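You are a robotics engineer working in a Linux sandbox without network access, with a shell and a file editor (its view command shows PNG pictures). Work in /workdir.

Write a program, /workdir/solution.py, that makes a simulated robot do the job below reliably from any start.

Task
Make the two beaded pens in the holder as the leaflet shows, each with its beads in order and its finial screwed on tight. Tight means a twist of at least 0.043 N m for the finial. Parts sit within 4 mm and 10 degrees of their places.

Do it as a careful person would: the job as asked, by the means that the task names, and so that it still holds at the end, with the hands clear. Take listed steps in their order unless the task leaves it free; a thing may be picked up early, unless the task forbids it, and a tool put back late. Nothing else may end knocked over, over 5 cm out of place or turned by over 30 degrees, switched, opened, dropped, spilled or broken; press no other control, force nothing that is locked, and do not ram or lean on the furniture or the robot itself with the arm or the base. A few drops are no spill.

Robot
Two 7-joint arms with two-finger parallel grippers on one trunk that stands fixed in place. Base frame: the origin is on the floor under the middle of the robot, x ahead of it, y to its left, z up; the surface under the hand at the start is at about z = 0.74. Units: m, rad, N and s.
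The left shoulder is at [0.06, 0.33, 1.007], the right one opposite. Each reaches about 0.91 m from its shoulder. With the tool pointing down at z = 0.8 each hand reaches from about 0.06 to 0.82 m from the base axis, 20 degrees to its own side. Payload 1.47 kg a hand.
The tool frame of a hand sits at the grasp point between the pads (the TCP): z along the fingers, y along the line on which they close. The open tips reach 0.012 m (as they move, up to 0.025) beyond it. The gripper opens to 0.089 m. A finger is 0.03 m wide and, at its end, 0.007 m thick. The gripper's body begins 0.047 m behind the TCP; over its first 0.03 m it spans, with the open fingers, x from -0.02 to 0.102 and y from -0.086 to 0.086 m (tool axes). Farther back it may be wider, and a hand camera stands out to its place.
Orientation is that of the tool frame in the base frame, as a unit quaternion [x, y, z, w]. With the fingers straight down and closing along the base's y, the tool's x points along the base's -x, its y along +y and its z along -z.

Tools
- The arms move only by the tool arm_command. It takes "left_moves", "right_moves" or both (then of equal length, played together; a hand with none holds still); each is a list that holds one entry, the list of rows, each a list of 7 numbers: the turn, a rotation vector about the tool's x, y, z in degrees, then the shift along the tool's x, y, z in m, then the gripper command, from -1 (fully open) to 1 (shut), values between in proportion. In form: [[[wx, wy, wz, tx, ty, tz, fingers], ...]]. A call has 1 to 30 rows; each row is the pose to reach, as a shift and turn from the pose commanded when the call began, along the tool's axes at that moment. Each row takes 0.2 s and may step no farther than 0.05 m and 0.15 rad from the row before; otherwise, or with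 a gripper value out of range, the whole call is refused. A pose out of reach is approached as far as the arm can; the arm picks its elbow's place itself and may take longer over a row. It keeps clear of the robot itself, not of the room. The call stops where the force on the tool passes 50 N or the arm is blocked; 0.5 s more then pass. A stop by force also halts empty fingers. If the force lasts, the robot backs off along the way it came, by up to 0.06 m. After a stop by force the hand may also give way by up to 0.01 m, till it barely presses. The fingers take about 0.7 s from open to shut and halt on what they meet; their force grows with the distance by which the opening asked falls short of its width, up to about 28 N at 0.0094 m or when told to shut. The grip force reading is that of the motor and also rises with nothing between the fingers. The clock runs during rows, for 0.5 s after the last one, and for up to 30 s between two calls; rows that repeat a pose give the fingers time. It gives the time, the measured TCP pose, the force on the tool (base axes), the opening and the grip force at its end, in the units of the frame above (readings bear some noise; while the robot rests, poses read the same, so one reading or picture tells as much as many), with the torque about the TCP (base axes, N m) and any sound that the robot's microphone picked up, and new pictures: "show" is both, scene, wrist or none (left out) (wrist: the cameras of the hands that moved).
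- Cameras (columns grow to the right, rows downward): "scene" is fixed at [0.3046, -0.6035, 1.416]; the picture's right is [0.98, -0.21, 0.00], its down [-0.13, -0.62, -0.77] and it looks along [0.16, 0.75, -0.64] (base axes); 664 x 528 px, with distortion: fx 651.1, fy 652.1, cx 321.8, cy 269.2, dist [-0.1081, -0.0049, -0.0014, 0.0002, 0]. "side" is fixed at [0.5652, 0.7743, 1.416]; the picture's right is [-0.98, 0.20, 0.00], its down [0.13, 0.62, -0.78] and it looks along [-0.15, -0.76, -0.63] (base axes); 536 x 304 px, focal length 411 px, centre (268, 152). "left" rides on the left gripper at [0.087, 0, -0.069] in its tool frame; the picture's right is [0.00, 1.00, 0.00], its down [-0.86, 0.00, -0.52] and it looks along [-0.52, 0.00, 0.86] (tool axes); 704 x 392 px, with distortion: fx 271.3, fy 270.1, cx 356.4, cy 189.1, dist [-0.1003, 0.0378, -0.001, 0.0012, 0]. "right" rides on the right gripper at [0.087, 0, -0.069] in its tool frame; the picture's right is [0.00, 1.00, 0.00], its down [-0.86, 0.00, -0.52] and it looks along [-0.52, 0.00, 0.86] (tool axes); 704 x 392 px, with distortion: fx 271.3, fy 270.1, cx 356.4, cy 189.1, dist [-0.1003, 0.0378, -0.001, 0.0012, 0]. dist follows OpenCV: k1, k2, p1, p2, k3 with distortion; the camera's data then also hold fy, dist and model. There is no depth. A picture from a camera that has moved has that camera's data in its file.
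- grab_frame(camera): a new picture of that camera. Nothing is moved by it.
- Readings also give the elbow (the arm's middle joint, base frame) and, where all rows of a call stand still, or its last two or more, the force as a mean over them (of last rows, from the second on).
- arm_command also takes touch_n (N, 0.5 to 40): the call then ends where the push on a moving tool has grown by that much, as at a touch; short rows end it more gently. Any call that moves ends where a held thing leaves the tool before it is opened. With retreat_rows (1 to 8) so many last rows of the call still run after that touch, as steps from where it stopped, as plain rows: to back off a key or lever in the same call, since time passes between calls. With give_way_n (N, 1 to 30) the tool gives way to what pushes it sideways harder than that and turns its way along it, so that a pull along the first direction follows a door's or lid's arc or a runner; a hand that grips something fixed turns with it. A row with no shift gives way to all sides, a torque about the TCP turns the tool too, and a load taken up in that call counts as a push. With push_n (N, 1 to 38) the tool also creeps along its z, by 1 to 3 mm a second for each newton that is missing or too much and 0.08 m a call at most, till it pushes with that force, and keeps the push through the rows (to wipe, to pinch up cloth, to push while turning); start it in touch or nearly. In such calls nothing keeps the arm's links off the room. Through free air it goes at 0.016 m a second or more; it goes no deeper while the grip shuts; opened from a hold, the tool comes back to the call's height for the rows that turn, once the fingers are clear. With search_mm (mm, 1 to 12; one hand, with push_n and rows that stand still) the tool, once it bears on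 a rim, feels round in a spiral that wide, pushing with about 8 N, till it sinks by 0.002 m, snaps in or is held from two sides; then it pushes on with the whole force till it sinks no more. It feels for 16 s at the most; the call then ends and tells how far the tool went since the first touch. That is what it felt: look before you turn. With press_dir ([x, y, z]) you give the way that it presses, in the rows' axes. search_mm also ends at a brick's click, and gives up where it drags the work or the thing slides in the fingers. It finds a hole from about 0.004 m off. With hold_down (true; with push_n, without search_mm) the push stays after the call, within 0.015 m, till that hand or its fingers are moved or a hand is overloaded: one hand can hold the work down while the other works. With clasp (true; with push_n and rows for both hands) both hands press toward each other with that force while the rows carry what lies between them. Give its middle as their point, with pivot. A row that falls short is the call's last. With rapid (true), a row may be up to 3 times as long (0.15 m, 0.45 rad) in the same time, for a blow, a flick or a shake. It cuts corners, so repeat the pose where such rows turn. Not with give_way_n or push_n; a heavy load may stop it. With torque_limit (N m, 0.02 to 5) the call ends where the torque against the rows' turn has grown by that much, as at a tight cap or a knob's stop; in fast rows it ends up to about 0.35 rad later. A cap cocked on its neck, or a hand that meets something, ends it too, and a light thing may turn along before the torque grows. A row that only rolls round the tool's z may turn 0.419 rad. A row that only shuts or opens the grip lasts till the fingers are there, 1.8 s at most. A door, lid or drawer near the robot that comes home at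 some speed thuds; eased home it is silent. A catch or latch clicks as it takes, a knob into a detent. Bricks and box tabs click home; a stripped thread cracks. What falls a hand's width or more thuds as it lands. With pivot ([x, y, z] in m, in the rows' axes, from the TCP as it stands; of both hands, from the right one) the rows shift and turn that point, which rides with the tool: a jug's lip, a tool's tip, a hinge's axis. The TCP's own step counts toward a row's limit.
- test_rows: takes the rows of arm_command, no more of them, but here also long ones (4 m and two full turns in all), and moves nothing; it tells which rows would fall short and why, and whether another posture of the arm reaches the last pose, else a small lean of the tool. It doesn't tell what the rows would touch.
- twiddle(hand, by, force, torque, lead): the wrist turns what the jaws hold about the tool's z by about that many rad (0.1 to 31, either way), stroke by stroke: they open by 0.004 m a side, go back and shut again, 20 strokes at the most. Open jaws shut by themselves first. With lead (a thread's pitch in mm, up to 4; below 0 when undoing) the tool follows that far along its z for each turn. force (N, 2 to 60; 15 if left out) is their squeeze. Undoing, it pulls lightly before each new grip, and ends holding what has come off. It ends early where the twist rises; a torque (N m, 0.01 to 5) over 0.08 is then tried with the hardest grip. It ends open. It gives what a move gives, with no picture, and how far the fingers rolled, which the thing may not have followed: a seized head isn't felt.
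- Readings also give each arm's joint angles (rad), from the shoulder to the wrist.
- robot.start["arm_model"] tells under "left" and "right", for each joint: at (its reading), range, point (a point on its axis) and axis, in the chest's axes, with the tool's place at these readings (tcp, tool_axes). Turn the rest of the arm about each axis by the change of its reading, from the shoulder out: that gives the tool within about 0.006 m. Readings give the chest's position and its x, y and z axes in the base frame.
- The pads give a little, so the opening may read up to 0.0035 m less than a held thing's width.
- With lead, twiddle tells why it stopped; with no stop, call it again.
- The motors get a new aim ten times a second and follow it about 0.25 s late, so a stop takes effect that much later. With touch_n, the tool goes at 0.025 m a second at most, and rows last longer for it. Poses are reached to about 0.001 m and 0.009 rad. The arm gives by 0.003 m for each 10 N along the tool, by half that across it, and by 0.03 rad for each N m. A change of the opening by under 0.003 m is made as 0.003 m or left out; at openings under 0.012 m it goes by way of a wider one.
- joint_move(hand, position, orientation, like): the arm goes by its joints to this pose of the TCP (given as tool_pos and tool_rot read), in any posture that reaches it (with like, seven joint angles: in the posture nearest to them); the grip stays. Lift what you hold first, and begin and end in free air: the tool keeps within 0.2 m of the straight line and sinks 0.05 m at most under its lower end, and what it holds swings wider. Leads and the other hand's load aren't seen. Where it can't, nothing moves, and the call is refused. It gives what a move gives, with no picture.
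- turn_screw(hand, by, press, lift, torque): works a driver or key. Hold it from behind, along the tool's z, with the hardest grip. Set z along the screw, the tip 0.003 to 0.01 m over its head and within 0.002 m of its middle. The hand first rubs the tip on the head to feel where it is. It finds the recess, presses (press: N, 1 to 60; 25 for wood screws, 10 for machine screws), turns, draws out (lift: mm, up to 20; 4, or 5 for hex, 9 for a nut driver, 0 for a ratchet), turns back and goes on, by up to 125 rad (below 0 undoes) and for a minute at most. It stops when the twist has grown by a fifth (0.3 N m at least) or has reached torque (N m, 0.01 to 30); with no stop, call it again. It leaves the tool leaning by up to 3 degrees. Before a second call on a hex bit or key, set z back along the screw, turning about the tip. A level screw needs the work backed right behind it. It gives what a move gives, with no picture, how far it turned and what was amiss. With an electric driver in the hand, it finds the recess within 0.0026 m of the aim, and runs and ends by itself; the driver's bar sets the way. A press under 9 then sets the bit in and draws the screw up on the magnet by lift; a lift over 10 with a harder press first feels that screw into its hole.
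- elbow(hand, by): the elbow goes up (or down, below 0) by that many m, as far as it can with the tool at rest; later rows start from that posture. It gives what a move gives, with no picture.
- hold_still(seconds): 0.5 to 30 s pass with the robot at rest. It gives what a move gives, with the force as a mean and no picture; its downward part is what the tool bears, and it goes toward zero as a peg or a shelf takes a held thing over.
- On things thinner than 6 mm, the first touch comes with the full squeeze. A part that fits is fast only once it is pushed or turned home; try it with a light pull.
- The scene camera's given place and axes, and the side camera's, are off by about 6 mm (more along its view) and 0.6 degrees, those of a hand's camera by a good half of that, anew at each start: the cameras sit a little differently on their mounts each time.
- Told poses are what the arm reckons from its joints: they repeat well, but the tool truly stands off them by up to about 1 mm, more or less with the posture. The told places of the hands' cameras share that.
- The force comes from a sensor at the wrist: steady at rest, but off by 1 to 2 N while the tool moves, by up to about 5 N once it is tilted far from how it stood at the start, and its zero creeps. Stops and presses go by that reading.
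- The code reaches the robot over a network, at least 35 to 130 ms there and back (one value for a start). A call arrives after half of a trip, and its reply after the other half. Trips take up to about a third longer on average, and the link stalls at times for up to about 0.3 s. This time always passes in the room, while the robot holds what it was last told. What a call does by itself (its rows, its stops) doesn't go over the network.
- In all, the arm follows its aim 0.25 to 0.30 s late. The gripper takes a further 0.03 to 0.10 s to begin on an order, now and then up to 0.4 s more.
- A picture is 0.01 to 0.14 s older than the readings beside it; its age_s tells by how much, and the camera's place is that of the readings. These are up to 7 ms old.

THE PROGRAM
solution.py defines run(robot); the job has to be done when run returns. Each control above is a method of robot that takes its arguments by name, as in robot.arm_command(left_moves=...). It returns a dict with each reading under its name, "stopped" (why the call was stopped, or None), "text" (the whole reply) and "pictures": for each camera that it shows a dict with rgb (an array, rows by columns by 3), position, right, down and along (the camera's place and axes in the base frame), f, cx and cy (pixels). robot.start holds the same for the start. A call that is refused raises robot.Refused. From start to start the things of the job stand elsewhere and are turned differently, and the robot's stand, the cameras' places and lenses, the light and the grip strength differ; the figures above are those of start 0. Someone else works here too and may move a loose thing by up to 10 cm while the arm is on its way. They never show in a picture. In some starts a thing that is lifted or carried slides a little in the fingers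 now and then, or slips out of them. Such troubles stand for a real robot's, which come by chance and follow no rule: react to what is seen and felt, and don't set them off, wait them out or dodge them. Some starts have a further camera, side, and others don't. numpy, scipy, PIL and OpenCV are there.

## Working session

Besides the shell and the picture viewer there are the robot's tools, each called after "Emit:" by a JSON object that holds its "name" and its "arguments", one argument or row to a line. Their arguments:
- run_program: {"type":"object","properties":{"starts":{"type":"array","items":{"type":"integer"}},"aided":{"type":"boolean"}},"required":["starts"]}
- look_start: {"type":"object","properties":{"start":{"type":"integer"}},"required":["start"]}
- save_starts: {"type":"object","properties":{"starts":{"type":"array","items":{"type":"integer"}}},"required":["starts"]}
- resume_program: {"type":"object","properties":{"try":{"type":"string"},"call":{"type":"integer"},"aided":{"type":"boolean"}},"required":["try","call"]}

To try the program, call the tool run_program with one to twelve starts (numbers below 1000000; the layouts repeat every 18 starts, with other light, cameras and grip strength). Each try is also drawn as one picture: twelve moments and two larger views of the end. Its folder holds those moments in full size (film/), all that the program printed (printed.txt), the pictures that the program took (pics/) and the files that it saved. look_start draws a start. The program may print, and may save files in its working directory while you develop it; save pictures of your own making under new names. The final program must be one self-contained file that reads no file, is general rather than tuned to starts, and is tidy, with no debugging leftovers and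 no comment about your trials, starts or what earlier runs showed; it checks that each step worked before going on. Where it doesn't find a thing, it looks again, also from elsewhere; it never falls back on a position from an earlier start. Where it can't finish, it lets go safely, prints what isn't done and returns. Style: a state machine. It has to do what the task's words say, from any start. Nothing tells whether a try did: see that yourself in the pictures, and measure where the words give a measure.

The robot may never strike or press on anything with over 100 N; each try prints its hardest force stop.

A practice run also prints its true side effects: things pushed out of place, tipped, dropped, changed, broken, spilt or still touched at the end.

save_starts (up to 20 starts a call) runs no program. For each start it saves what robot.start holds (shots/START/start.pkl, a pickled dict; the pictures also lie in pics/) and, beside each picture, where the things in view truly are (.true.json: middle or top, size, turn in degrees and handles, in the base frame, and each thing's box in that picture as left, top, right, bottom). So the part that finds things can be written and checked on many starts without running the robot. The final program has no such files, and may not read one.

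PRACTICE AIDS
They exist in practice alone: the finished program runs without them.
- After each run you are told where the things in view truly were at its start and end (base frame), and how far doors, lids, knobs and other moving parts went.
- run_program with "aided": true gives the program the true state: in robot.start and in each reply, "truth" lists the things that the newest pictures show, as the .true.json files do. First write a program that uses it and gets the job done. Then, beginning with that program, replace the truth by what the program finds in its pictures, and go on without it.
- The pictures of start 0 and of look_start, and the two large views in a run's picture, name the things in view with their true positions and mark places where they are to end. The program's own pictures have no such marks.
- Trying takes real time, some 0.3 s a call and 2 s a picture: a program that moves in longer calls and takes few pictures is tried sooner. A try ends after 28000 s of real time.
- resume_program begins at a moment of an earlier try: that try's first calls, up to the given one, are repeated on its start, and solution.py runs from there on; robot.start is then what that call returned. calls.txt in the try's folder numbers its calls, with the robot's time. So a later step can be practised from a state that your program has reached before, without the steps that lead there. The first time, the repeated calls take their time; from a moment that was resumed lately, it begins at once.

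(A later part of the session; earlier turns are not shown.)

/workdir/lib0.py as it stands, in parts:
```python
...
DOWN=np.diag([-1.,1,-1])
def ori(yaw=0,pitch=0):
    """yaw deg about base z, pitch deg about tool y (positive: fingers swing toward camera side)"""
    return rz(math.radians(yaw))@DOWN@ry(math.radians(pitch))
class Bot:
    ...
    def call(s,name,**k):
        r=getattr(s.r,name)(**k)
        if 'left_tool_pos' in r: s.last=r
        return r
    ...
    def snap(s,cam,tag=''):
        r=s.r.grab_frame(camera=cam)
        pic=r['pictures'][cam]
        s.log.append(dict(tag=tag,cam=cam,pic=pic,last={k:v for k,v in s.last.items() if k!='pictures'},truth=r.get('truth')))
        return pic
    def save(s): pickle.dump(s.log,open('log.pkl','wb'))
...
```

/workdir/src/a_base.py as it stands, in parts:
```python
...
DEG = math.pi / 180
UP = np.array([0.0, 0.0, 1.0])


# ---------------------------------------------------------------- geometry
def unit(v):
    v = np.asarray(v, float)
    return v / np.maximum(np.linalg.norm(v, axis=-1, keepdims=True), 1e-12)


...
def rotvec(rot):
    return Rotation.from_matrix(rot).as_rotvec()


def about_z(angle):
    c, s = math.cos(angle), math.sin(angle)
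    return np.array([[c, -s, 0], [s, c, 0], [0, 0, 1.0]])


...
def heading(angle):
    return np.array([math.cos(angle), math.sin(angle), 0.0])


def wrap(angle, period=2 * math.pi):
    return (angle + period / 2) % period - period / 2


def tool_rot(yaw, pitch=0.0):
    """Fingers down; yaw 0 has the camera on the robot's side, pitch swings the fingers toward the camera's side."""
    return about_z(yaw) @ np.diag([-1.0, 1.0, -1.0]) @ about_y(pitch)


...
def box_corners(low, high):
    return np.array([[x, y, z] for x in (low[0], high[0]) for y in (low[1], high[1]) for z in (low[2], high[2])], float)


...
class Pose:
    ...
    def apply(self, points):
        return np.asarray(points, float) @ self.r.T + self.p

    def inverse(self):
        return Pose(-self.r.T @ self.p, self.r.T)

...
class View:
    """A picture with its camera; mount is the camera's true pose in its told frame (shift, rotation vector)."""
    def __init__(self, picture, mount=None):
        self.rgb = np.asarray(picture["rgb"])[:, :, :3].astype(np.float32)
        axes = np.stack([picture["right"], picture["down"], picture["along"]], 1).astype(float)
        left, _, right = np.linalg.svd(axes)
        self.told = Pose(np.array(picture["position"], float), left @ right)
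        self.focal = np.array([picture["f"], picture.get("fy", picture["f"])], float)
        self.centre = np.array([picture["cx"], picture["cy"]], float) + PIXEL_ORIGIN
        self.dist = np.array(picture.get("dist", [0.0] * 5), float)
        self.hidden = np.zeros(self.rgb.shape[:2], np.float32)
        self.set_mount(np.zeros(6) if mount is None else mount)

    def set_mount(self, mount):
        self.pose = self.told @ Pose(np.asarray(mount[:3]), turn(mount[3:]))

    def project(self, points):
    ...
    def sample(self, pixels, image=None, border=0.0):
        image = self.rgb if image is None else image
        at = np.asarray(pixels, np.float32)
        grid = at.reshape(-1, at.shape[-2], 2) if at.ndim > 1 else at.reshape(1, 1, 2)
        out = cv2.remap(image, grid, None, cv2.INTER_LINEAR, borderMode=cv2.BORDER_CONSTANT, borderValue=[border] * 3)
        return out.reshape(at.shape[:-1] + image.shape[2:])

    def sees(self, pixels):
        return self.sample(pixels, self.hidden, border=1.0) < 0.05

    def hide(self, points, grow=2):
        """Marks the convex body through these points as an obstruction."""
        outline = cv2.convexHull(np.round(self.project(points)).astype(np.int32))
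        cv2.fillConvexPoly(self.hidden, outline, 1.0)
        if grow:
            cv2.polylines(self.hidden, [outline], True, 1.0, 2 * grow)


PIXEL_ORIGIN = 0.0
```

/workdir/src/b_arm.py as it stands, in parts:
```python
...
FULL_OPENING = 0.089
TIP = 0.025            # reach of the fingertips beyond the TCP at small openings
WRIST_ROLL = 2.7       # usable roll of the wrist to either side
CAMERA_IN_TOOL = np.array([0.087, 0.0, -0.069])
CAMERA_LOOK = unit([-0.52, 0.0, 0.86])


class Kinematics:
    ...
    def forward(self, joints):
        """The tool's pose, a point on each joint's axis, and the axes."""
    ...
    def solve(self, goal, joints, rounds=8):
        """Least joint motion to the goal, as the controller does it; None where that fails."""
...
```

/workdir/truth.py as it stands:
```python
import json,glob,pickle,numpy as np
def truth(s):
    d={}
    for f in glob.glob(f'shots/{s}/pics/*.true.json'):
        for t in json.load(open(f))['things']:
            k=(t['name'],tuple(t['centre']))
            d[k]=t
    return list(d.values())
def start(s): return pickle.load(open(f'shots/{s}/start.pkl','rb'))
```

View /workdir/tmp/a.png

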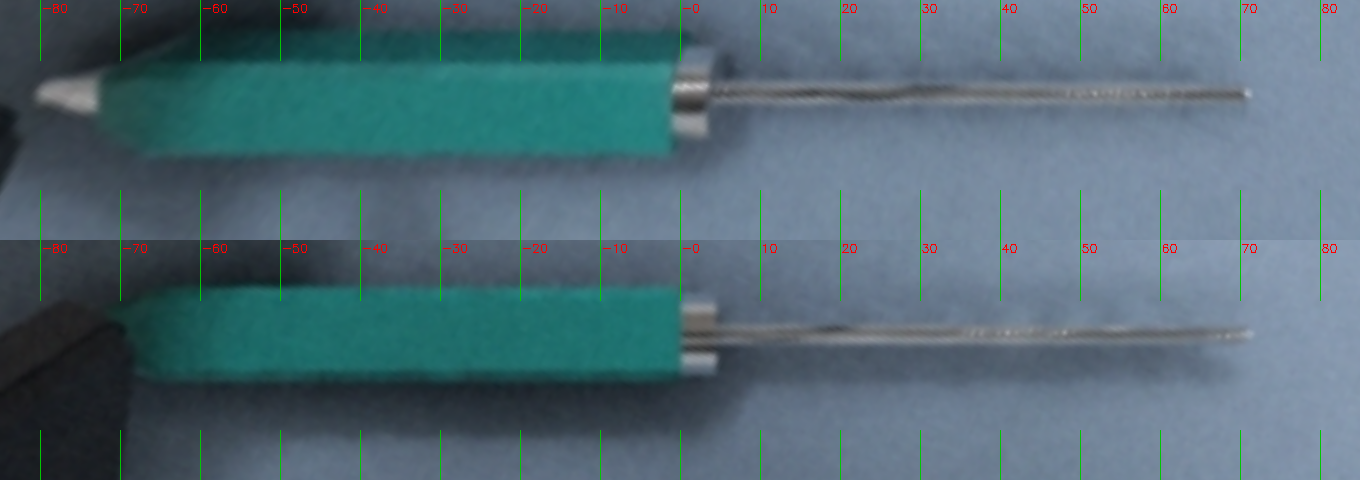

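```bash
cd /workdir; cat >> src/b_arm.py <<'E'


@dataclass
class Stance:
    """Where a hand stands; the line on which its fingers close is always level."""
    p: np.ndarray
    yaw: float
    pitch: float = 0.0

    @property
    def pose(self):
        return Pose(self.p, tool_rot(self.yaw, self.pitch))

    def shifted(self, offset):
        return Stance(self.p + offset, self.yaw, self.pitch)

    def toward(self, other, share):
        return Stance(self.p + share * (other.p - self.p), self.yaw + share * (other.yaw - self.yaw),
                      self.pitch + share * (other.pitch - self.pitch))

    def steps_to(self, other, stride=0.035, swing=0.13):
        angle = math.hypot(other.yaw - self.yaw, other.pitch - self.pitch)
        count = max(1, math.ceil(np.linalg.norm(other.p - self.p) / stride), math.ceil(angle / swing))
        return [self.toward(other, (i + 1) / count) for i in range(count)]

    @staticmethod
    def placing(tool_point, at, yaw, pitch=0.0):
        """The stance that brings a point of the tool frame to a place."""
        return Stance(at - tool_rot(yaw, pitch) @ np.asarray(tool_point, float), yaw, pitch)

    @staticmethod
    def of(pose):
        yaw = math.atan2(-pose.r[0, 1], pose.r[1, 1])
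        fingers = about_z(-yaw) @ pose.r[:, 2]
        return Stance(pose.p, yaw, math.atan2(-fingers[0], -fingers[2]))


def tip_reach(opening):
    """How far the fingertips stand beyond the TCP; they swing on links of 55 mm."""
    return TIP - 0.055 + math.sqrt(0.055 ** 2 - (opening / 2 - 0.009) ** 2)


def gripper_boxes(opening):
    """The hand as boxes (low and high corners) in its tool frame."""
    half, tip = opening / 2, tip_reach(opening)
    boxes = []
    for sign in (-1, 1):
        for inner, outer, back, front in ((0, 0.008, 0.022, 0), (0, 0.016, 0.036, 0.022), (0, 0.028, 0.075, 0.036)):
            ys = sorted([sign * (half + inner), sign * (half + outer)])
            boxes.append([[-0.016, ys[0], tip - back], [0.016, ys[1], tip - front]])
    wide = 0.05 + 0.41 * opening
    boxes += [[[-0.016, -wide, -0.09], [0.016, wide, -0.028]],
              [[-0.028, -0.052, -0.08], [0.028, 0.052, -0.047]],
              [[-0.04, -0.052, -0.2], [0.04, 0.052, -0.08]],
              [[-0.066, -0.026, -0.13], [-0.03, 0.026, -0.075]],
              [[0.066, -0.024, -0.108], [0.106, 0.024, -0.056]],
              [[0.03, -0.012, -0.135], [0.08, 0.012, -0.085]]]
    return np.array(boxes)


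class Obstacles:
    """The table's top and balls (x, y, z, radius) that fill what stands on it."""

    def __init__(self, balls):
        self.balls = np.asarray(balls, float).reshape(-1, 4)

    def gap_to_hand(self, pose, opening):
        boxes = gripper_boxes(opening)
        local = (self.balls[:, :3] - pose.p) @ pose.r
        near = np.einsum("ij,ij->i", local, local) < 0.26 ** 2
        if not near.any():
            return 0.05
        local = local[near, None]
        outside = np.maximum(np.maximum(boxes[:, 0] - local, local - boxes[:, 1]), 0)
        return float((np.sqrt((outside ** 2).sum(2)).min(1) - self.balls[near, 3]).min())

    def gap_to_balls(self, balls):
        if not len(balls) or not len(self.balls):
            return 0.05
        apart = np.linalg.norm(self.balls[:, None, :3] - balls[None, :, :3], axis=2)
        return float((apart - self.balls[:, 3:] - balls[None, :, 3]).min())

    def gap_to_arm(self, pose, points):
        flange = pose.apply([0, 0, -0.2])
        links = [points[3] + t * (points[5] - points[3]) for t in (0, 0.25, 0.5, 0.75, 1)] + [flange, pose.apply([0, 0, -0.25])]
        balls = np.column_stack([links, [0.065, 0.06, 0.06, 0.06, 0.065, 0.045, 0.05]])
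        return min(self.gap_to_balls(balls), float((balls[:, 2] - balls[:, 3]).min()) - TABLE - 0.01)


def lowest_of_hand(pose, opening, first_box=0):
    boxes = gripper_boxes(opening)[first_box:]
    return pose.p[2] + float(np.minimum(boxes[:, 0] * pose.r[2], boxes[:, 1] * pose.r[2]).sum(1).min())


class Blocked(Exception):
    """A move through free air could not be made."""


class Arm:
    def __init__(self, robot, name):
        start = robot.start
        self.robot, self.name = robot, name
        self.side = 1 if name == "right" else -1
        chest = Pose(np.array(start["chest position"], float), np.array(start["chest axes"], float).T)
        self.kinematics = Kinematics(start["arm_model"][name], chest)
        self.mount = np.zeros(6)
        self.calibrated = False
        self.asked_opening = FULL_OPENING
        self.load = np.zeros((0, 4))
        self.read(start)
        self.aim = self.pose

    # -- readings

    def read(self, reply):
        name = self.name
        self.reply = reply
        self.pose = Pose(np.array(reply[name + "_tool_pos"], float), Rotation.from_quat(reply[name + "_tool_rot"]).as_matrix())
        self.joints = np.array(reply[name + "_joint angles"], float)
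        self.force = np.array(reply[name + "_ft_force"], float)
        self.torque = np.array(reply[name + "_wrist_torque"], float)
        self.opening = float(reply[name + "_grip_width"])
        self.stopped = reply["stopped"]

    @property
    def stance(self):
        return Stance.of(self.aim)

    def look(self):
        view = View(self.robot.grab_frame(camera=self.name)["pictures"][self.name], self.mount)
        view.tool = Pose(self.pose.p, view.told.r @ CAMERA_AXES.T)
        view.tool.p = view.told.p - view.tool.r @ CAMERA_IN_TOOL
        view.opening = self.opening
        return view

    # -- moves

    def follow(self, poses, opening=None, **options):
        """Runs through the poses, one a row; False where a call was stopped."""
        if opening is not None:
            self.asked_opening = opening
        fingers = float(np.clip(1 - 2 * self.asked_opening / FULL_OPENING, -1, 1))
        for first in range(0, len(poses), 30):
            chunk = poses[first:first + 30]
            steps = [self.aim.inverse() @ pose for pose in chunk]
            rows = [[*map(float, rotvec(step.r) / DEG), *map(float, step.p), fingers] for step in steps]
            self.read(self.robot.arm_command(**{self.name + "_moves": [rows]}, **options))
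            travelled = np.linalg.norm(steps[-1].p) > 0.02
            self.aim = chunk[-1]
            astray = np.linalg.norm(self.pose.p - self.aim.p) > 0.004 or np.linalg.norm(rotvec(self.pose.r.T @ self.aim.r)) > 0.03
            if self.stopped or astray or "push_n" in options or "give_way_n" in options:
                self.aim = self.pose
            elif travelled and not options:
                self.aim = self.aim.toward(self.pose, 0.2)
            if self.stopped:
                return False
        return True

    def move(self, *stances, opening=None, stride=0.035, **options):
        here = self.stance
        offset = (stances[0].yaw - here.yaw) - wrap(stances[0].yaw - here.yaw)
        here = Stance(here.p, here.yaw + offset, here.pitch)
        poses = []
        for stance in stances:
            poses += [step.pose for step in here.steps_to(stance, stride)]
            here = stance
        return self.follow(poses, opening, **options)

    def set_opening(self, opening):
        return self.follow([self.aim], opening)

    def settle(self, stance, within=0.3 * MM, tries=5):
        """Nudges the hand, whose joints stick a little, till a point near the fingertips reads as in place sideways."""
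        point = np.array([0, 0, TIP])
        goal = stance.pose.apply(point)
        if not self.move(stance):
            return False
        for _ in range(tries):
            error = (goal - self.pose.apply(point)) * [1, 1, 0]
            if np.linalg.norm(error) < within:
                break
            if not self.follow([self.aim.shifted(0.6 * error)]):
                return False
        return True

    # -- planning

    def roll(self, stance):
        """The wrist's roll from its middle, where the camera faces away from the shoulder."""
        offset = stance.p - self.kinematics.shoulder
        return wrap(stance.yaw - math.atan2(offset[1], offset[0]) - math.pi)

    def posture(self, stance):
        """Joints with the elbow up that reach the stance, or None."""
        offset = stance.pose.apply([0, 0, -0.25]) - self.kinematics.shoulder
        if np.linalg.norm(offset) > 0.73:
            return None
        azimuth = math.atan2(offset[1], offset[0])
        roll = wrap(stance.yaw - azimuth - math.pi)
        if abs(roll) > WRIST_ROLL:
            return None
        guess = [self.side * azimuth, 0.5, 0, 1.7, 0, 1.0, -self.side * roll]
        return self.kinematics.solve(stance.pose, guess, rounds=20)

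    def trace(self, stances, joints, obstacles, opening, margin):
        """The joints at the end of the way through the stances, or None where it is out of reach or not clear."""
        first, last = stances[0].p, stances[-1].p
        for before, after in zip(stances, stances[1:]):
            for step in before.steps_to(after, 0.015, 0.13):
                pose = step.pose
                needed = min(margin, 0.002 + 0.25 * min(np.linalg.norm(step.p - first), np.linalg.norm(step.p - last)))
                load = np.column_stack([pose.apply(self.load[:, :3]), self.load[:, 3]])
                if obstacles.gap_to_hand(pose, opening) < needed or lowest_of_hand(pose, opening) < TABLE + needed:
                    return None
                if len(load) and (obstacles.gap_to_balls(load) < needed or (load[:, 2] - load[:, 3]).min() < TABLE + needed):
                    return None
                joints = self.kinematics.solve(pose, joints)
                if joints is None or obstacles.gap_to_arm(pose, self.kinematics.forward(joints)[1]) < 0.005:
                    return None
        return joints

    def drawn_in(self, stance, z):
        """The stance lifted to a height, and drawn toward the shoulder as far as the reach asks."""
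        high = Stance(np.array([stance.p[0], stance.p[1], max(z, stance.p[2])]), stance.yaw, stance.pitch)
        wrist = high.pose.apply([0, 0, -0.25]) - self.kinematics.shoulder
        beyond = np.linalg.norm(wrist[:2]) - 0.07 - math.sqrt(max(0.62 ** 2 - wrist[2] ** 2, 0.01))
        return high.shifted(-unit(wrist * [1, 1, 0]) * max(beyond, 0))

    def plan(self, goal, obstacles, opening, start=None, joints=None):
        """Stances that lead to the goal through free air and the joints there, or None."""
        start = self.stance if start is None else start
        joints = self.joints if joints is None else joints
        nearest = start.yaw + wrap(goal.yaw - start.yaw)
        yaws = sorted((nearest + k * 2 * math.pi for k in (-1, 0, 1)),
                      key=lambda yaw: abs(joints[6] - self.side * (yaw - start.yaw)))[:2]
        for yaw in yaws:
            if abs(joints[6] - self.side * (yaw - start.yaw)) > 4.4:
                continue
            end = Stance(goal.p, yaw, goal.pitch)
            ways = [[start, end]]
            for z in (0.87, 0.97, 1.02):
                up, down = self.drawn_in(start, z), self.drawn_in(end, z)
                ways += [[start, up, end], [start, down, end], [start, up, down, end]]
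            level = self.drawn_in(Stance((start.p + end.p) / 2, (start.yaw + yaw) / 2), 1.0)
            ways.append([start, self.drawn_in(start, 0.97), level, self.drawn_in(end, 0.97), end])
            for way in ways:
                arrival = self.trace(way, joints, obstacles, opening, 0.015)
                if arrival is not None:
                    return way, arrival
        return None

    def travel(self, goal, obstacles, opening=None):
        """Goes to the goal through free air; False where the call was stopped on the way."""
        wider = self.opening if opening is None else max(opening, self.opening)
        plan = self.plan(goal, obstacles, wider)
        if plan is None and self.raise_elbow():
            plan = self.plan(goal, obstacles, wider)
        if plan is None:
            raise Blocked(f"no clear way for the {self.name} hand")
        return self.move(*plan[0], opening=opening)

    def raise_elbow(self):
        try:
            self.read(self.robot.elbow(hand=self.name, by=0.3))
        except self.robot.Refused:
            return False
        self.aim = self.pose
        return True
E
python3 - <<'E'
import pickle,numpy as np
from scipy.spatial.transform import Rotation
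for run in ('002','003'):
    L=pickle.load(open(f'/workdir/runs/{run}_start0/log.pkl','rb'))
    for h in ('right','left'):
        A=[];B=[]
        for l in L:
            if l['cam']!=h: continue
            R=Rotation.from_quat(l['last'][h+'_tool_rot']).as_matrix(); p=l['pic']
            A.append(R.T@np.stack([p['right'],p['down'],p['along']],1)); B.append(R.T@(p['position']-l['last'][h+'_tool_pos']))
        if A: print(h,np.round(np.mean(A,0),4).tolist(),np.round(np.mean(B,0),5),np.round(np.std(B,0),5))
from truth import *
for s in range(0,18,3):
    st=start(s)
    for h in ('right','left'):
        R=Rotation.from_quat(st[h+'_tool_rot']).as_matrix(); p=st['pictures'][h]
        print(s,h,np.round(R.T@p['along'],3),np.round(R.T@(p['position']-st[h+'_tool_pos']),4),p['f'],p['fy'],p['cx'],p['cy'],p['dist'],p['rgb'].shape)
E
```

```text
right [[-0.0005, -0.8556, -0.5176], [1.0, -0.0001, -0.0007], [0.0006, -0.5176, 0.8556]] [ 0.08716 -0.00033 -0.06965] [0.00027 0.00023 0.00041]
right [[-0.0004, -0.8559, -0.5171], [1.0, -0.0003, -0.0004], [0.0002, -0.5171, 0.8559]] [ 8.681e-02 -2.000e-05 -6.956e-02] [0.00047 0.00044 0.00015]
left [[-0.0006, -0.8558, -0.5174], [1.0, -0.0005, -0.0002], [-0.0001, -0.5174, 0.8558]] [ 0.08671 -0.00011 -0.06914] [0.00019 0.00039 0.00022]
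0 right [-0.518 -0.001  0.856] [ 0.0871 -0.0001 -0.0694] 271.3 270.1 356.4 189.1 [-0.1003  0.0378 -0.001   0.0012  0.    ] (392, 704, 3)
0 left [-0.516 -0.     0.857] [ 0.0864 -0.0004 -0.0692] 271.3 270.1 356.4 189.1 [-0.1003  0.0378 -0.001   0.0012  0.    ] (392, 704, 3)
3 right [-0.517  0.     0.856] [ 0.0875  0.0001 -0.0697] 271.3 270.1 356.4 189.1 [-0.1003  0.0378 -0.001   0.0012  0.    ] (392, 704, 3)
3 left [-0.517  0.001  0.856] [ 0.0871 -0.0002 -0.0692] 271.3 270.1 356.4 189.1 [-0.1003  0.0378 -0.001   0.0012  0.    ] (392, 704, 3)
6 right [-0.517 -0.001  0.856] [ 0.0863  0.0006 -0.0695] 271.3 270.1 356.4 189.1 [-0.1003  0.0378 -0.001   0.0012  0.    ] (392, 704, 3)
6 left [-0.517 -0.001  0.856] [ 0.0867  0.0001 -0.0691] 271.3 270.1 356.4 189.1 [-0.1003  0.0378 -0.001   0.0012  0.    ] (392, 704, 3)
9 right [-0.517  0.     0.856] [ 0.0874 -0.0007 -0.0695] 271.3 270.1 356.4 189.1 [-0.1003  0.0378 -0.001   0.0012  0.    ] (392, 704, 3)
9 left [-0.516  0.     0.857] [ 0.0863 -0.0002 -0.069 ] 271.3 270.1 356.4 189.1 [-0.1003  0.0378 -0.001   0.0012  0.    ] (392, 704, 3)
12 right [-0.517 -0.     0.856] [ 0.0875  0.0003 -0.0698] 271.3 270.1 356.4 189.1 [-0.1003  0.0378 -0.001   0.0012  0.    ] (392, 704, 3)
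12 left [-0.518 -0.002  0.856] [ 0.0867 -0.0003 -0.0692] 271.3 270.1 356.4 189.1 [-0.1003  0.0378 -0.001   0.0012  0.    ] (392, 704, 3)
15 right [-0.518 -0.001  0.855] [ 0.0871  0.0007 -0.0695] 271.3 270.1 356.4 189.1 [-0.1003  0.0378 -0.001   0.0012  0.    ] (392, 704, 3)
15 left [-0.518 -0.001  0.856] [ 0.0868  0.     -0.0692] 271.3 270.1 356.4 189.1 [-0.1003  0.0378 -0.001   0.0012  0.    ] (392, 704, 3)
```

```bash
cd /workdir; cat > e3.py <<'E'
def run(robot):
    b=Bot(robot)
    h='right'
    b.move('left',[0.3,0.45,1.05],ori())
    b.move(h,[0.54,0.05,0.85],ori())
    def go(d,n=1,hold=0,**k):
        d=np.array(d)*1e-3
        rows=[[0,0,0,*map(float,DOWN@d*(i+1)/n),-1] for i in range(n)]
        r=b.call('arm_command',right_moves=[rows+[rows[-1]]*hold],**k)
        b.snap(h)
    for k in range(2): go([0,0,0])
    for k in range(7): go([0.25,0,0])
    for k in range(7): go([0,0.25,0])
    for k in range(5): go([0,-0.25,0])
    for k in range(3): go([0,20,0],2); go([0,-20,0],2)
    b.save()
E
cat lib0.py e3.py > solution.py
```

```text
(no output)
```

Emit:
{"name": "run_program", "arguments": {
  "starts": [0]
}}

```text
start 0: the program ran to its end; ended at 29 s after 56 calls; force stops 0; side effects: none; picture: runs/005_start0/film.png
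truly, at the start (base frame, m): pink pen barrel middle [0.42, 0.194, 0.745], turned -129.0 degrees; red round bead middle [0.463, 0.089, 0.747], turned 17.0 degrees; white disc bead middle [0.617, -0.054, 0.744], turned 9.0 degrees; orange hexagon bead middle [0.476, 0.327, 0.747], turned -93.0 degrees; pink disc bead middle [0.424, -0.124, 0.744], turned 143.0 degrees; yellow cube bead middle [0.696, -0.148, 0.747], turned 20.0 degrees; teal pen barrel middle [0.533, -0.096, 0.745], turned 65.0 degrees; green cube bead middle [0.427, 0.01, 0.747], turned 23.0 degrees; black disc bead middle [0.62, -0.012, 0.744], turned 34.0 degrees; blue round bead middle [0.546, 0.196, 0.747], turned 90.0 degrees; teal disc bead middle [0.361, 0.082, 0.744], turned -134.0 degrees; purple hexagon bead middle [0.377, 0.036, 0.747], turned -165.0 degrees; finial middle [0.5, 0.188, 0.748], turned 13.0 degrees; finial middle [0.658, -0.033, 0.748], turned -125.0 degrees; leaflet middle [0.802, 0.167, 0.873], turned -85.0 degrees
truly, at the end (base frame, m): pink pen barrel middle [0.42, 0.194, 0.745], turned -129.0 degrees; red round bead middle [0.463, 0.089, 0.747], turned 17.0 degrees; white disc bead middle [0.617, -0.054, 0.744], turned 9.0 degrees; orange hexagon bead middle [0.476, 0.327, 0.747], turned -93.0 degrees; pink disc bead middle [0.424, -0.124, 0.744], turned 143.0 degrees; yellow cube bead middle [0.696, -0.148, 0.747], turned 20.0 degrees; teal pen barrel middle [0.533, -0.096, 0.745], turned 65.0 degrees; green cube bead middle [0.427, 0.01, 0.747], turned 23.0 degrees; black disc bead middle [0.62, -0.012, 0.744], turned 34.0 degrees; blue round bead middle [0.546, 0.196, 0.747], turned 90.0 degrees; teal disc bead middle [0.361, 0.082, 0.744], turned -134.0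 degrees; purple hexagon bead middle [0.377, 0.036, 0.747], turned -165.0 degrees; finial middle [0.5, 0.188, 0.748], turned 13.0 degrees; finial middle [0.658, -0.033, 0.748], turned -125.0 degrees; leaflet middle [0.802, 0.167, 0.873], turned -85.0 degrees
```

```bash
cd /workdir; cat > t_q.py <<'E'
exec(open('src/a_base.py').read())
import pickle,glob
L=pickle.load(open(glob.glob('runs/005*/log.pkl')[0],'rb'))
def ortho(l):
    v=View(l['pic'])
    xs=np.arange(-0.03,0.03,0.0004); ys=np.arange(-0.08,0.08,0.0004)
    G=np.stack([0.524+xs[:,None]+0*ys[None],0.05+ys[None]+0*xs[:,None],0.796+0*xs[:,None]+0*ys[None]],-1)
    return v.sample(v.project(G)).mean(2).astype(np.float32)
o0=ortho(L[1])
for l in L:
    w=np.eye(2,3,dtype=np.float32); _,w=cv2.findTransformECC(o0,ortho(l),w,cv2.MOTION_TRANSLATION)
    print('tool',np.round((np.array(l['last']['right_tool_pos'])-L[1]['last']['right_tool_pos'])*1e3,1),'cam',np.round((l['pic']['position']-L[1]['pic']['position'])*1e3,1),np.round((l['pic']['along']-L[1]['pic']['along'])*1e3,1),'seen shift of holder',np.round(w[::-1,2]*0.4,2))
E
python3 t_q.py
```

```text
tool [ 0.   0.  -0.1] cam [ 0.   0.  -0.1] [-0.1 -0.1  0. ] seen shift of holder [-0.01  0.05]
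tool [0. 0. 0.] cam [0. 0. 0.] [0. 0. 0.] seen shift of holder [-0.  0.]
tool [ 1.1 -0.2  0.1] cam [ 0.9 -0.1  0. ] [-0.1  0.2  0. ] seen shift of holder [-0.23  0.18]
tool [ 0.8 -0.2  0. ] cam [ 0.8 -0.1 -0.1] [-0.2  0.2 -0.1] seen shift of holder [-0.2   0.13]
tool [ 0.9 -0.2  0. ] cam [ 0.8 -0.1  0. ] [-0.2  0.2 -0.1] seen shift of holder [-0.18  0.12]
tool [ 0.9 -0.2  0. ] cam [ 0.8 -0.1 -0.1] [-0.2  0.2 -0.1] seen shift of holder [-0.22  0.15]
tool [ 0.9 -0.2  0. ] cam [ 0.8 -0.1 -0.1] [-0.2  0.2 -0.1] seen shift of holder [-0.21  0.14]
tool [ 2.  -0.3  0.1] cam [ 1.9 -0.5  0.1] [ 0.1 -0.2  0.2] seen shift of holder [-0.19 -0.11]
tool [ 1.9 -0.3 -0.1] cam [ 1.8 -0.5 -0.1] [-0.2 -0.2  0. ] seen shift of holder [-0.14 -0.13]
tool [ 1.9 -0.3 -0.1] cam [ 1.8 -0.5 -0.1] [-0.1 -0.2  0.1] seen shift of holder [-0.16 -0.13]
tool [ 2.2  0.7 -0.2] cam [2.2 0.5 0. ] [-0.1 -0.2  0. ] seen shift of holder [ 0.08 -0.13]
tool [ 2.2  0.7 -0.2] cam [2.2 0.5 0.1] [-0.1 -0.2  0.1] seen shift of holder [ 0.1  -0.11]
tool [ 2.2  0.7 -0.2] cam [2.2 0.5 0.1] [-0.1 -0.2  0.1] seen shift of holder [ 0.1  -0.11]
tool [ 2.2  0.7 -0.2] cam [2.2 0.5 0.1] [-0.1 -0.2  0. ] seen shift of holder [ 0.12 -0.11]
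tool [ 2.2  0.7 -0.2] cam [2.2 0.5 0.1] [-0.1 -0.2  0. ] seen shift of holder [ 0.12 -0.12]
tool [ 2.1  1.7 -0.2] cam [2.3 1.6 0.1] [-0.4  0.1 -0.2] seen shift of holder [-0.02 -0.02]
tool [ 2.2  1.6 -0.2] cam [2.3 1.5 0.1] [-0.4  0.  -0.2] seen shift of holder [-0.07 -0.08]
tool [ 2.2  1.6 -0.2] cam [2.3 1.5 0.1] [-0.4  0.  -0.2] seen shift of holder [-0.05 -0.07]
tool [ 2.2  0.7 -0.1] cam [2.  0.6 0. ] [-0.3 -0.3 -0.1] seen shift of holder [-0.23 -0.04]
tool [ 2.2  0.7 -0.2] cam [2.  0.6 0. ] [-0.3 -0.3 -0.2] seen shift of holder [-0.21 -0.07]
tool [ 2.2  0.7 -0.1] cam [2.  0.6 0. ] [-0.3 -0.3 -0.2] seen shift of holder [-0.22 -0.06]
tool [ 1.6 20.6 -0.2] cam [ 1.5 20.7  0.2] [ 0.  -0.8  0. ] seen shift of holder [-0.32 -0.1 ]
tool [ 1.5  0.4 -0.6] cam [ 1.6  0.2 -0.3] [-0.1  0.1  0. ] seen shift of holder [ 0.03 -0.06]
tool [ 1.6 20.6 -0.8] cam [ 1.7 20.5 -0.5] [-0.4 -0.5 -0.1] seen shift of holder [ 0.1  -0.03]
tool [ 1.4  0.3 -0.2] cam [1.8 0.  0.2] [-0.3  0.6 -0.1] seen shift of holder [ 0.34 -0.09]
tool [ 1.4 20.3 -0.5] cam [ 1.5 20.3 -0.3] [-0.4 -0.6 -0.2] seen shift of holder [-0.15 -0.16]
tool [ 2.   0.6 -0.1] cam [ 2.1  0.4 -0.2] [ 0.1 -0.2  0.1] seen shift of holder [-0.07 -0.1 ]
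```

```bash
cd /workdir; python3 - <<'E'
import re
s=open('src/b_arm.py').read()
s=s.replace('''CAMERA_IN_TOOL = np.array([0.087, 0.0, -0.069])
CAMERA_LOOK = unit([-0.52, 0.0, 0.86])
''','''CAMERA = Pose(np.array([0.0869, 0.0, -0.0694]), np.array([[0, -0.8558, -0.5173], [1, 0, 0], [0, -0.5173, 0.8558]]))
''')
s=s.replace('''        view.tool = Pose(self.pose.p, view.told.r @ CAMERA_AXES.T)
        view.tool.p = view.told.p - view.tool.r @ CAMERA_IN_TOOL
        view.opening = self.opening
        return view
''','''        return with_hand(view, self.opening)
''')
s=s.replace('''class Blocked(Exception):''','''def with_hand(view, opening):
    """Adds the tool's pose to a hand camera's view and marks the fingers in it."""
    view.tool = view.told @ CAMERA.inverse()
    for low, high in gripper_boxes(opening)[:6]:
        view.hide(view.tool.apply(box_corners(low, high)), grow=2)
    view.hide(view.tool.apply(box_corners([-0.016, -0.07, -0.06], [0.016, 0.07, -0.03])))
    return view


class Blocked(Exception):''')
a=s.index('    def settle('); b=s.index('    # -- planning')
s=s[:a]+s[b:]
s=s.replace('''travelled = np.linalg.norm(steps[-1].p) > 0.02''','''travelled = np.linalg.norm(steps[-1].p) > 0.004''')
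s=s.replace('''elif travelled and not options:
                self.aim = self.aim.toward(self.pose, 0.2)''','''elif travelled and not options:
                self.aim = self.aim.toward(self.pose, 0.25)''')
open('src/b_arm.py','w').write(s)
s=open('src/a_base.py').read()
s=s.replace(" + PIXEL_ORIGIN","").replace("\n\nPIXEL_ORIGIN = 0.0\n","")
s=s.replace("UP = np.array([0.0, 0.0, 1.0])\n","UP = np.array([0.0, 0.0, 1.0])\nTABLE = 0.74\n")
open('src/a_base.py','w').write(s)
E
cat > src/c_holder.py <<'E'


# ---------------------------------------------------------------- fitting models to edges

def loop_samples(view, loop, step, trim=2.0):
    """Points along a convex loop as (ends, share), with their pixels and outward normals."""
    corners = view.project(loop)
    ends, shares = [], []
    for i in range(len(loop)):
        j = (i + 1) % len(loop)
        length = max(np.linalg.norm(corners[j] - corners[i]), 1e-6)
        count = max(int((length - 2 * trim) / step), 1)
        margin = min(trim / length, 0.4)
        ends += [(i, j)] * count
        shares += list(margin + (1 - 2 * margin) * (np.arange(count) + 0.5) / count)
    ends, shares = np.array(ends), np.array(shares)[:, None]
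    points = between(loop, ends, shares)
    pixels = view.project(points)
    along = unit(view.project(points + 0.01 * (loop[ends[:, 1]] - loop[ends[:, 0]])) - pixels)
    normals = np.stack([along[:, 1], -along[:, 0]], 1)
    normals *= np.sign(((pixels - corners.mean(0)) * normals).sum(1))[:, None]
    return ends, shares, pixels, normals


def between(points, ends, shares):
    return points[ends[:, 0]] * (1 - shares) + points[ends[:, 1]] * shares


def silhouette(view, points):
    return cv2.convexHull(view.project(points).astype(np.float32), returnPoints=False).ravel()


def steepest_fall(view, feature, pixels, normals, reach):
    """Along each normal: where the feature falls most steeply, and how steeply."""
    steps = np.arange(-reach - 2, reach + 2.01, 0.5)
    profile = view.sample(pixels[:, None] + normals[:, None] * steps[:, None], feature)
    fall = -2 * ndimage.gaussian_filter1d(profile, 1.5, axis=1, order=1)[:, 3:-3]
    best = fall.argmax(1)
    at, rows = np.clip(best, 1, fall.shape[1] - 2), np.arange(len(pixels))
    before, peak, after = fall[rows, at - 1], fall[rows, at], fall[rows, at + 1]
    offset = steps[3:-3][at] + 0.5 * np.clip(0.5 * (before - after) / np.minimum(before - 2 * peak + after, -1e-6), -1, 1)
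    return offset, np.where(best == at, peak, 0)


class EdgeSet:
    """Edges found in a view along one loop of a model's points."""

    def __init__(self, view, points, loop, feature, reach, least, step=2.0, trim=2.0):
        ends, shares, pixels, normals = loop_samples(view, points[loop], step, trim)
        offset, steepness = steepest_fall(view, feature, pixels, normals, reach)
        found = pixels + normals * offset[:, None]
        visible = view.sees(pixels) & view.sees(found + 1.5 * normals) & view.sees(found - 1.5 * normals)
        keep = visible & (steepness > least)
        self.view, self.visible = view, int(visible.sum())
        self.ends, self.shares, self.found, self.normals = loop[ends][keep], shares[keep], found[keep], normals[keep]

    def errors(self, points):
        return ((self.view.project(between(points, self.ends, self.shares)) - self.found) * self.normals).sum(1)

    def agreeing(self, points, within=1.0):
        return int((np.abs(self.errors(points)) < within).sum())


def level_grid(centre, half_x, half_y, cell, z):
    xs = centre[0] + np.arange(-half_x, half_x, cell)
    ys = centre[1] + np.arange(-half_y, half_y, cell)
    return np.stack(np.broadcast_arrays(xs[:, None], ys[None, :], z), -1)


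# ---------------------------------------------------------------- the holder

HOLDER_WIDTH, HOLDER_LENGTH, HOLDER_HEIGHT = 0.044, 0.140, 0.056
HOLE_SPACING, HOLE_WIDTH = 0.080, 0.0115
HOLDER_BOX = box_corners([-HOLDER_WIDTH / 2, -HOLDER_LENGTH / 2, 0], [HOLDER_WIDTH / 2, HOLDER_LENGTH / 2, HOLDER_HEIGHT])
HOLES = {"right": np.array([0, -HOLE_SPACING / 2, HOLDER_HEIGHT]), "left": np.array([0, HOLE_SPACING / 2, HOLDER_HEIGHT])}
HOLE_RIM = HOLE_WIDTH / 2 * np.array([[-1, -1, 0], [1, -1, 0], [1, 1, 0], [-1, 1, 0]])
HOLDER_POINTS = np.vstack([HOLDER_BOX] + [middle + HOLE_RIM for middle in HOLES.values()])


def upright_pose(x, y, z, yaw):
    return Pose(np.array([x, y, z], float), about_z(yaw))


def yaw_of(pose):
    return math.atan2(pose.r[1, 0], pose.r[0, 0])


def woodiness(view):
    """How much warmer than the table each pixel is, from 0 to 1."""
    red, green, blue = np.moveaxis(np.log(cv2.GaussianBlur(view.rgb, (0, 0), 1.0) + 12), 2, 0)
    table = view.project(level_grid([0.5, -0.05], 0.15, 0.3, 0.02, TABLE))
    usual = np.median(view.sample(table, red - blue)[view.sees(table)])
    return np.clip((red - blue - usual - 0.2) / 0.25, 0, 1) * (green > blue)


def find_holder(views):
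    """The holder's rough pose, from where the views agree on a wooden top of its size, and how well they agree."""
    cell = 0.003
    grid = level_grid([0.57, -0.05], 0.33, 0.5, cell, TABLE + HOLDER_HEIGHT)
    votes, seen = np.zeros(grid.shape[:2], np.float32), np.full(grid.shape[:2], 0.3, np.float32)
    for view in views:
        pixels = view.project(grid)
        visible = view.sees(pixels)
        votes += view.sample(pixels, woodiness(view).astype(np.float32)) * visible
        seen += visible
    votes = (votes / seen) ** 2
    offsets = np.stack(np.broadcast_arrays(np.arange(-40, 41)[:, None], np.arange(-40, 41)[None, :], 0), -1) * cell
    best = (-1.0, None)
    for yaw in np.arange(-45, 46, 3) * DEG:
        local = np.abs(offsets @ about_z(yaw))
        beyond = np.maximum(local[..., 0] - HOLDER_WIDTH / 2, local[..., 1] - HOLDER_LENGTH / 2)
        inside, around = beyond < 0, (beyond > 0.003) & (beyond < 0.025)
        match = cv2.filter2D(votes, -1, (inside / inside.sum() - around / around.sum()).astype(np.float32))
        at = np.unravel_index(match.argmax(), match.shape)
        if match[at] > best[0]:
            best = (float(match[at]), upright_pose(*grid[at][:2], TABLE, yaw))
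    return best[1], best[0]


def holder_edges(view, holder, reach, holes):
    points = holder.apply(HOLDER_POINTS)
    warmth = view.rgb[..., 0] - view.rgb[..., 2]
    edges = [EdgeSet(view, points, silhouette(view, points[:8]), warmth, reach, 3, step=5)]
    if reach < 7:
        dark = -view.rgb.mean(2)
        edges += [EdgeSet(view, points, 8 + 4 * k + np.arange(4), dark, reach, 3, step=1.5)
                  for k, side in enumerate(HOLES) if side in holes]
    return edges


def fit_holder(views, holder, mount=None, holes=tuple(HOLES), reaches=(14, 10, 6, 4, 3, 2)):
    """The holder's pose, and the share of its edges that agree; with a mount, that camera's mount is fitted too."""
    x = np.concatenate([holder.p, [yaw_of(holder)], [] if mount is None else mount])
    level = TABLE if mount is not None else holder.p[2]

    def place(values):
        if mount is not None:
            for view in views:
                view.set_mount(values[4:])
        return upright_pose(*values[:4])

    def errors(values):
        points = place(values).apply(HOLDER_POINTS)
        priors = [np.full(25, (values[2] - level) / 0.002), values[4:7] / 0.004, values[7:] / 0.008]
        return np.concatenate([edge.errors(points) for edge in edges] + priors)

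    for reach in reaches:
        pose = place(x)
        edges = [edge for view in views for edge in holder_edges(view, pose, reach, holes)]
        x = least_squares(errors, x, loss="soft_l1", f_scale=0.5, x_scale=1e-3, max_nfev=12).x
    points = place(x).apply(HOLDER_POINTS)
    share = sum(edge.agreeing(points, 1.2) for edge in edges) / max(sum(edge.visible for edge in edges), 50)
    return upright_pose(*x[:4]), x[4:], share
E
cat > dev.py <<'E'
import glob,pickle,sys,time,os,json
for _f in sorted(glob.glob('/workdir/src/[a-y]_*.py')): exec(compile(open(_f).read(),_f,'exec'))
from truth import *
def start_views(st):
    return [with_hand(View(p),st[c+'_grip_width']) if c in('left','right') else View(p) for c,p in st['pictures'].items()]
def sheet(ims,cols,name='tmp/a.png'):
    h=max(i.shape[0] for i in ims); w=max(i.shape[1] for i in ims)
    ims=[np.pad(np.clip(i,0,255).astype(np.uint8),((0,h-i.shape[0]),(0,w-i.shape[1]),(0,0))) for i in ims]
    ims+=[ims[0]*0]*(-len(ims)%cols)
    cv2.imwrite(name,np.vstack([np.hstack(ims[i:i+cols]) for i in range(0,len(ims),cols)])[:,:,::-1])
E
cat > t1.py <<'E'
from dev import *
H={}
for s in range(18):
    st=start(s); V=start_views(st); t=time.time()
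    h,q=find_holder(V[:3])
    h2,_,sh=fit_holder([V[1]],h,reaches=(8,6,4,3))
    h3,_,sh3=fit_holder([V[2]],h,reaches=(8,6,4,3))
    H[s]=(h2.p[0],h2.p[1],yaw_of(h2))
    print(s,np.round(h.p[:2],3),round(yaw_of(h)/DEG),round(q,2),np.round((h2.p-h.p)*1e3),round(yaw_of(h2)/DEG,1),round(sh,2),np.round((h3.p-h.p)*1e3),round(sh3,2),round(time.time()-t,2))
pickle.dump(H,open('tmp/holders.pkl','wb'))
E
python3 t1.py
```

```text
0 [0.516 0.047] 0 0.65 [6. 8. 0.] 0.3 1.0 [ 7. -6.  0.] 0.97 0.13
1 [ 0.522 -0.049] 0 0.66 [ 4. -2.  0.] -0.0 0.94 [ 2. -3. -0.] 0.97 0.12
2 [ 0.522 -0.1  ] 3 0.57 [ 1. -1. -0.] -0.0 1.0 [-3. 10. -0.] 0.88 0.12
3 [ 0.519 -0.052] 0 0.64 [4. 0. 0.] 0.2 0.97 [ 5. -3. -0.] 0.97 0.12
4 [ 0.573 -0.052] 0 0.63 [ 5.  4. -0.] 0.1 0.9 [ 2. -1. -0.] 0.78 0.12
5 [0.519 0.047] 0 0.72 [ 3. -0. -0.] 0.6 1.0 [ 4.  4. -0.] 0.97 0.12
6 [ 0.519 -0.151] 0 0.57 [ 6.  1. -0.] 0.1 1.0 [ 6.  4. -0.] 0.94 0.12
7 [0.525 0.002] 0 0.71 [ 3. -2.  0.] 0.2 1.0 [ 1. -2. -0.] 0.96 0.11
8 [ 0.573 -0.004] -3 0.66 [-3. -1. -0.] -0.5 0.9 [ 8. -3. -0.] 0.96 0.12
9 [ 0.567 -0.004] 0 0.6 [ 9. -1. -0.] -0.3 1.0 [ 9.  9. -0.] 1.0 0.11
10 [ 0.624 -0.097] 3 0.63 [-1. -1.  0.] 0.4 1.0 [-3. -3. -0.] 0.94 0.11
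11 [ 0.615 -0.148] 0 0.59 [12. -4. -0.] -0.2 1.0 [14.  0. -0.] 0.58 0.12
12 [0.522 0.002] 0 0.67 [1. 0. 0.] -0.0 0.98 [ 7. -3. -0.] 0.95 0.11
13 [ 0.567 -0.151] 0 0.56 [ 8. -3. -0.] -0.0 1.0 [ 2. -0. -0.] 0.86 0.12
14 [0.516 0.053] 0 0.62 [ 9. -1.  0.] 0.2 1.0 [ 3. -7.  0.] 1.0 0.12
15 [ 0.519 -0.001] 0 0.63 [ 6.  1. -0.] 0.5 1.0 [ 4.  4. -0.] 0.97 0.12
16 [ 0.522 -0.151] 0 0.6 [ 7. -0.  0.] -0.3 1.0 [ 1. -3.  0.] 0.94 0.11
17 [ 0.618 -0.007] 3 0.52 [ 6.  2. -0.] -0.2 0.84 [ 8. 10. -0.] 0.89 0.12
```

```bash
cd /workdir; cat > src/d_leaflet.py <<'E'


# ---------------------------------------------------------------- the leaflet, as something to keep clear of

LEAFLET_WIDTH, LEAFLET_HEIGHT = 0.42, 0.297
LEAFLET_SLOPE = np.array([0.453, 0.0, 0.891])


def leaflet_points(leaflet, across, up):
    """Points of the board; its frame lies in the middle of its foot, with x to its back."""
    across, up = np.broadcast_arrays(np.asarray(across, float), np.asarray(up, float))
    return leaflet.apply(across[..., None] * [0, 1, 0] + up[..., None] * LEAFLET_SLOPE)


def leaflet_corners(leaflet, extra=0.0):
    half = LEAFLET_WIDTH / 2 + extra
    return leaflet_points(leaflet, [-half, half, half, -half], [-extra, -extra, LEAFLET_HEIGHT + extra, LEAFLET_HEIGHT + extra])


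def print_density(view):
    """Where thin dark marks lie close together on a light ground, from 0 to 1."""
    grey = np.log(cv2.GaussianBlur(view.rgb.mean(2), (0, 0), 0.7) + 10)
    ground = cv2.morphologyEx(grey, cv2.MORPH_CLOSE, np.ones((9, 9), np.uint8))
    marks = (ground - grey > 0.1) & (ground > np.median(grey) - 0.3)
    return np.clip(cv2.GaussianBlur(marks.astype(np.float32), (0, 0), 6) / 0.15, 0, 1)


def find_leaflet(views, holder):
    """The board's pose: first where the views agree on print, then by its outline."""
    cell = 0.015
    across, up = np.arange(-0.55, 0.55, cell), np.arange(0.01, LEAFLET_HEIGHT, cell)
    densities = [print_density(view) for view in views]
    window = np.ones(round(LEAFLET_WIDTH / cell))
    trials = []
    for yaw in np.arange(-24, 25, 4) * DEG:
        for back in np.arange(0.08, 0.34, 0.015):
            leaflet = upright_pose(*(holder.p + back * heading(yaw)), yaw)
            grid = leaflet_points(leaflet, across[:, None], up[None, :])
            votes = 0
            for view, density in zip(views, densities):
                pixels = view.project(grid)
                votes = votes + ((view.sample(pixels, density) - 0.55) * view.sees(pixels)).sum(1)
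            sums = np.convolve(votes, window, "same")
            trials.append((sums.max(), [*leaflet.apply([0, across[sums.argmax()], 0])[:2], yaw]))

    along, rise = np.linspace(-0.2, 0.2, 30), np.linspace(0.01, 0.28, 20)
    half = np.full(20, LEAFLET_WIDTH / 2)
    rim = np.array([np.concatenate([along, along, half, -half]), np.concatenate([0 * along, 0 * along + LEAFLET_HEIGHT, rise, rise])])
    outward = np.array([np.repeat([0, 0, 1, -1], [30, 30, 20, 20]), np.repeat([-1, 1, 0, 0], [30, 30, 20, 20])])
    papers = [np.log(cv2.GaussianBlur(view.rgb[..., 0], (0, 0), 2) + 10) for view in views]

    def flatness(values, gap):
        leaflet = upright_pose(values[0], values[1], holder.p[2], values[2] * 4)
        total = 0.0
        for view, paper in zip(views, papers):
            inner, outer = (view.project(leaflet_points(leaflet, *(rim + k * gap * outward))) for k in (-1, 1))
            step = np.clip(view.sample(inner, paper) - view.sample(outer, paper), -0.3, 0.3)
            total -= float((step * (view.sees(inner) & view.sees(outer))).sum())
        return total

    fits = []
    for _, (x, y, yaw) in sorted(trials, key=lambda trial: -trial[0])[:6]:
        values = np.array([x, y, yaw / 4])
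        for gap in (0.016, 0.006):
            simplex = np.vstack([values, values + gap * np.eye(3)])
            fit = minimize(flatness, values, (gap,), "Nelder-Mead", options=dict(initial_simplex=simplex, xatol=0.001, fatol=0.1))
            values = fit.x
        fits.append((fit.fun, values))
    x, y, yaw = min(fits, key=lambda fit: fit[0])[1]
    return upright_pose(x, y, holder.p[2], yaw * 4)
E
cat > t2.py <<'E'
from dev import *
H=pickle.load(open('tmp/holders.pkl','rb')); out=[]; LF={}
for s in range(18):
    st=start(s); V=start_views(st); t=time.time()
    h=upright_pose(H[s][0],H[s][1],TABLE,H[s][2])
    lf=find_leaflet(V[:3],h); LF[s]=(*lf.p[:2],yaw_of(lf))
    T=truth(s); loc=lf.inverse().apply([t['centre'] for t in T if t['name']!='leaflet']); 
    hl=np.abs(h.inverse().apply([t['centre'] for t in T if t['name']!='leaflet' and 'pen' not in t['name']]))
    dh=np.hypot(np.maximum(hl[:,0]-0.022,0),np.maximum(hl[:,1]-0.07,0))
    P=np.array([t['centre'][:2] for t in T if t['name']!='leaflet']); D=np.linalg.norm(P[:,None]-P[None],axis=2)+np.eye(len(P))
    print(s,np.round(lf.p[:2]-h.p[:2],3),round(yaw_of(lf)/DEG),np.round(lf.apply([0.0965,0,0])[:2],3),'nearest part',np.round(loc[loc[:,0].argmax(),:2],3),'to holder',np.round(np.sort(dh)[:3],3),'between',D.min().round(3),round(time.time()-t,2))
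    im=V[1].rgb.copy(); c=leaflet_corners(lf); 
    for i in range(4): cv2.polylines(im,[V[1].project(c[i]+np.linspace(0,1,20)[:,None]*(c[(i+1)%4]-c[i])).astype(np.int32)],False,(255,0,0))
    out.append(im[190:,200:][::1,::1])
pickle.dump(LF,open('tmp/leaflets.pkl','wb'))
sheet([cv2.resize(o,None,fx=0.6,fy=0.6,interpolation=cv2.INTER_AREA) for o in out],4)
E
python3 t2.py
```

```text
0 [0.186 0.101] 5 [0.804 0.165] nearest part [-0.037 -0.303] to holder [0.036 0.063 0.071] between 0.042 0.21
1 [0.214 0.03 ] -3 [ 0.837 -0.025] nearest part [-0.041 -0.128] to holder [0.037 0.039 0.058] between 0.055 0.22
2 [ 0.238 -0.014] -3 [ 0.858 -0.119] nearest part [-0.114  0.087] to holder [0.035 0.054 0.068] between 0.051 0.23
3 [ 0.265 -0.075] -12 [ 0.882 -0.147] nearest part [-0.112  0.069] to holder [0.026 0.035 0.049] between 0.045 0.24
4 [ 0.245 -0.005] 4 [ 0.919 -0.047] nearest part [-0.056 -0.265] to holder [0.048 0.081 0.084] between 0.045 0.24
5 [0.219 0.011] 6 [0.838 0.068] nearest part [-0.046  0.323] to holder [0.014 0.052 0.063] between 0.046 0.21
6 [0.283 0.074] -22 [ 0.898 -0.112] nearest part [-0.064 -0.128] to holder [0.04  0.042 0.06 ] between 0.048 0.2
7 [0.214 0.031] -1 [0.838 0.029] nearest part [-0.052  0.302] to holder [0.04  0.046 0.074] between 0.057 0.25
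8 [0.239 0.043] 3 [0.905 0.044] nearest part [-0.08   0.114] to holder [0.016 0.034 0.06 ] between 0.044 0.21
9 [ 0.224 -0.009] 4 [ 0.896 -0.007] nearest part [-0.063 -0.008] to holder [0.033 0.083 0.084] between 0.046 0.27
10 [0.208 0.215] 3 [0.927 0.122] nearest part [-0.077 -0.382] to holder [0.012 0.036 0.056] between 0.036 0.22
11 [ 0.212 -0.021] -8 [ 0.934 -0.188] nearest part [-0.031 -0.175] to holder [0.034 0.045 0.061] between 0.051 0.22
12 [0.237 0.037] 4 [0.856 0.045] nearest part [-0.102 -0.021] to holder [0.041 0.044 0.061] between 0.039 0.24
13 [0.278 0.072] -22 [ 0.942 -0.118] nearest part [ 0.037 -0.276] to holder [0.03  0.065 0.093] between 0.065 0.22
14 [0.219 0.001] 15 [0.837 0.078] nearest part [-0.049  0.232] to holder [0.035 0.039 0.05 ] between 0.043 0.22
15 [0.235 0.009] 5 [0.856 0.017] nearest part [-0.053  0.194] to holder [0.041 0.044 0.066] between 0.037 0.23
16 [0.224 0.054] 6 [ 0.848 -0.087] nearest part [-0.036  0.289] to holder [0.042 0.048 0.061] between 0.065 0.21
17 [0.221 0.019] -8 [ 0.941 -0.001] nearest part [-0.035 -0.424] to holder [0.04  0.079 0.086] between 0.07 0.27
```

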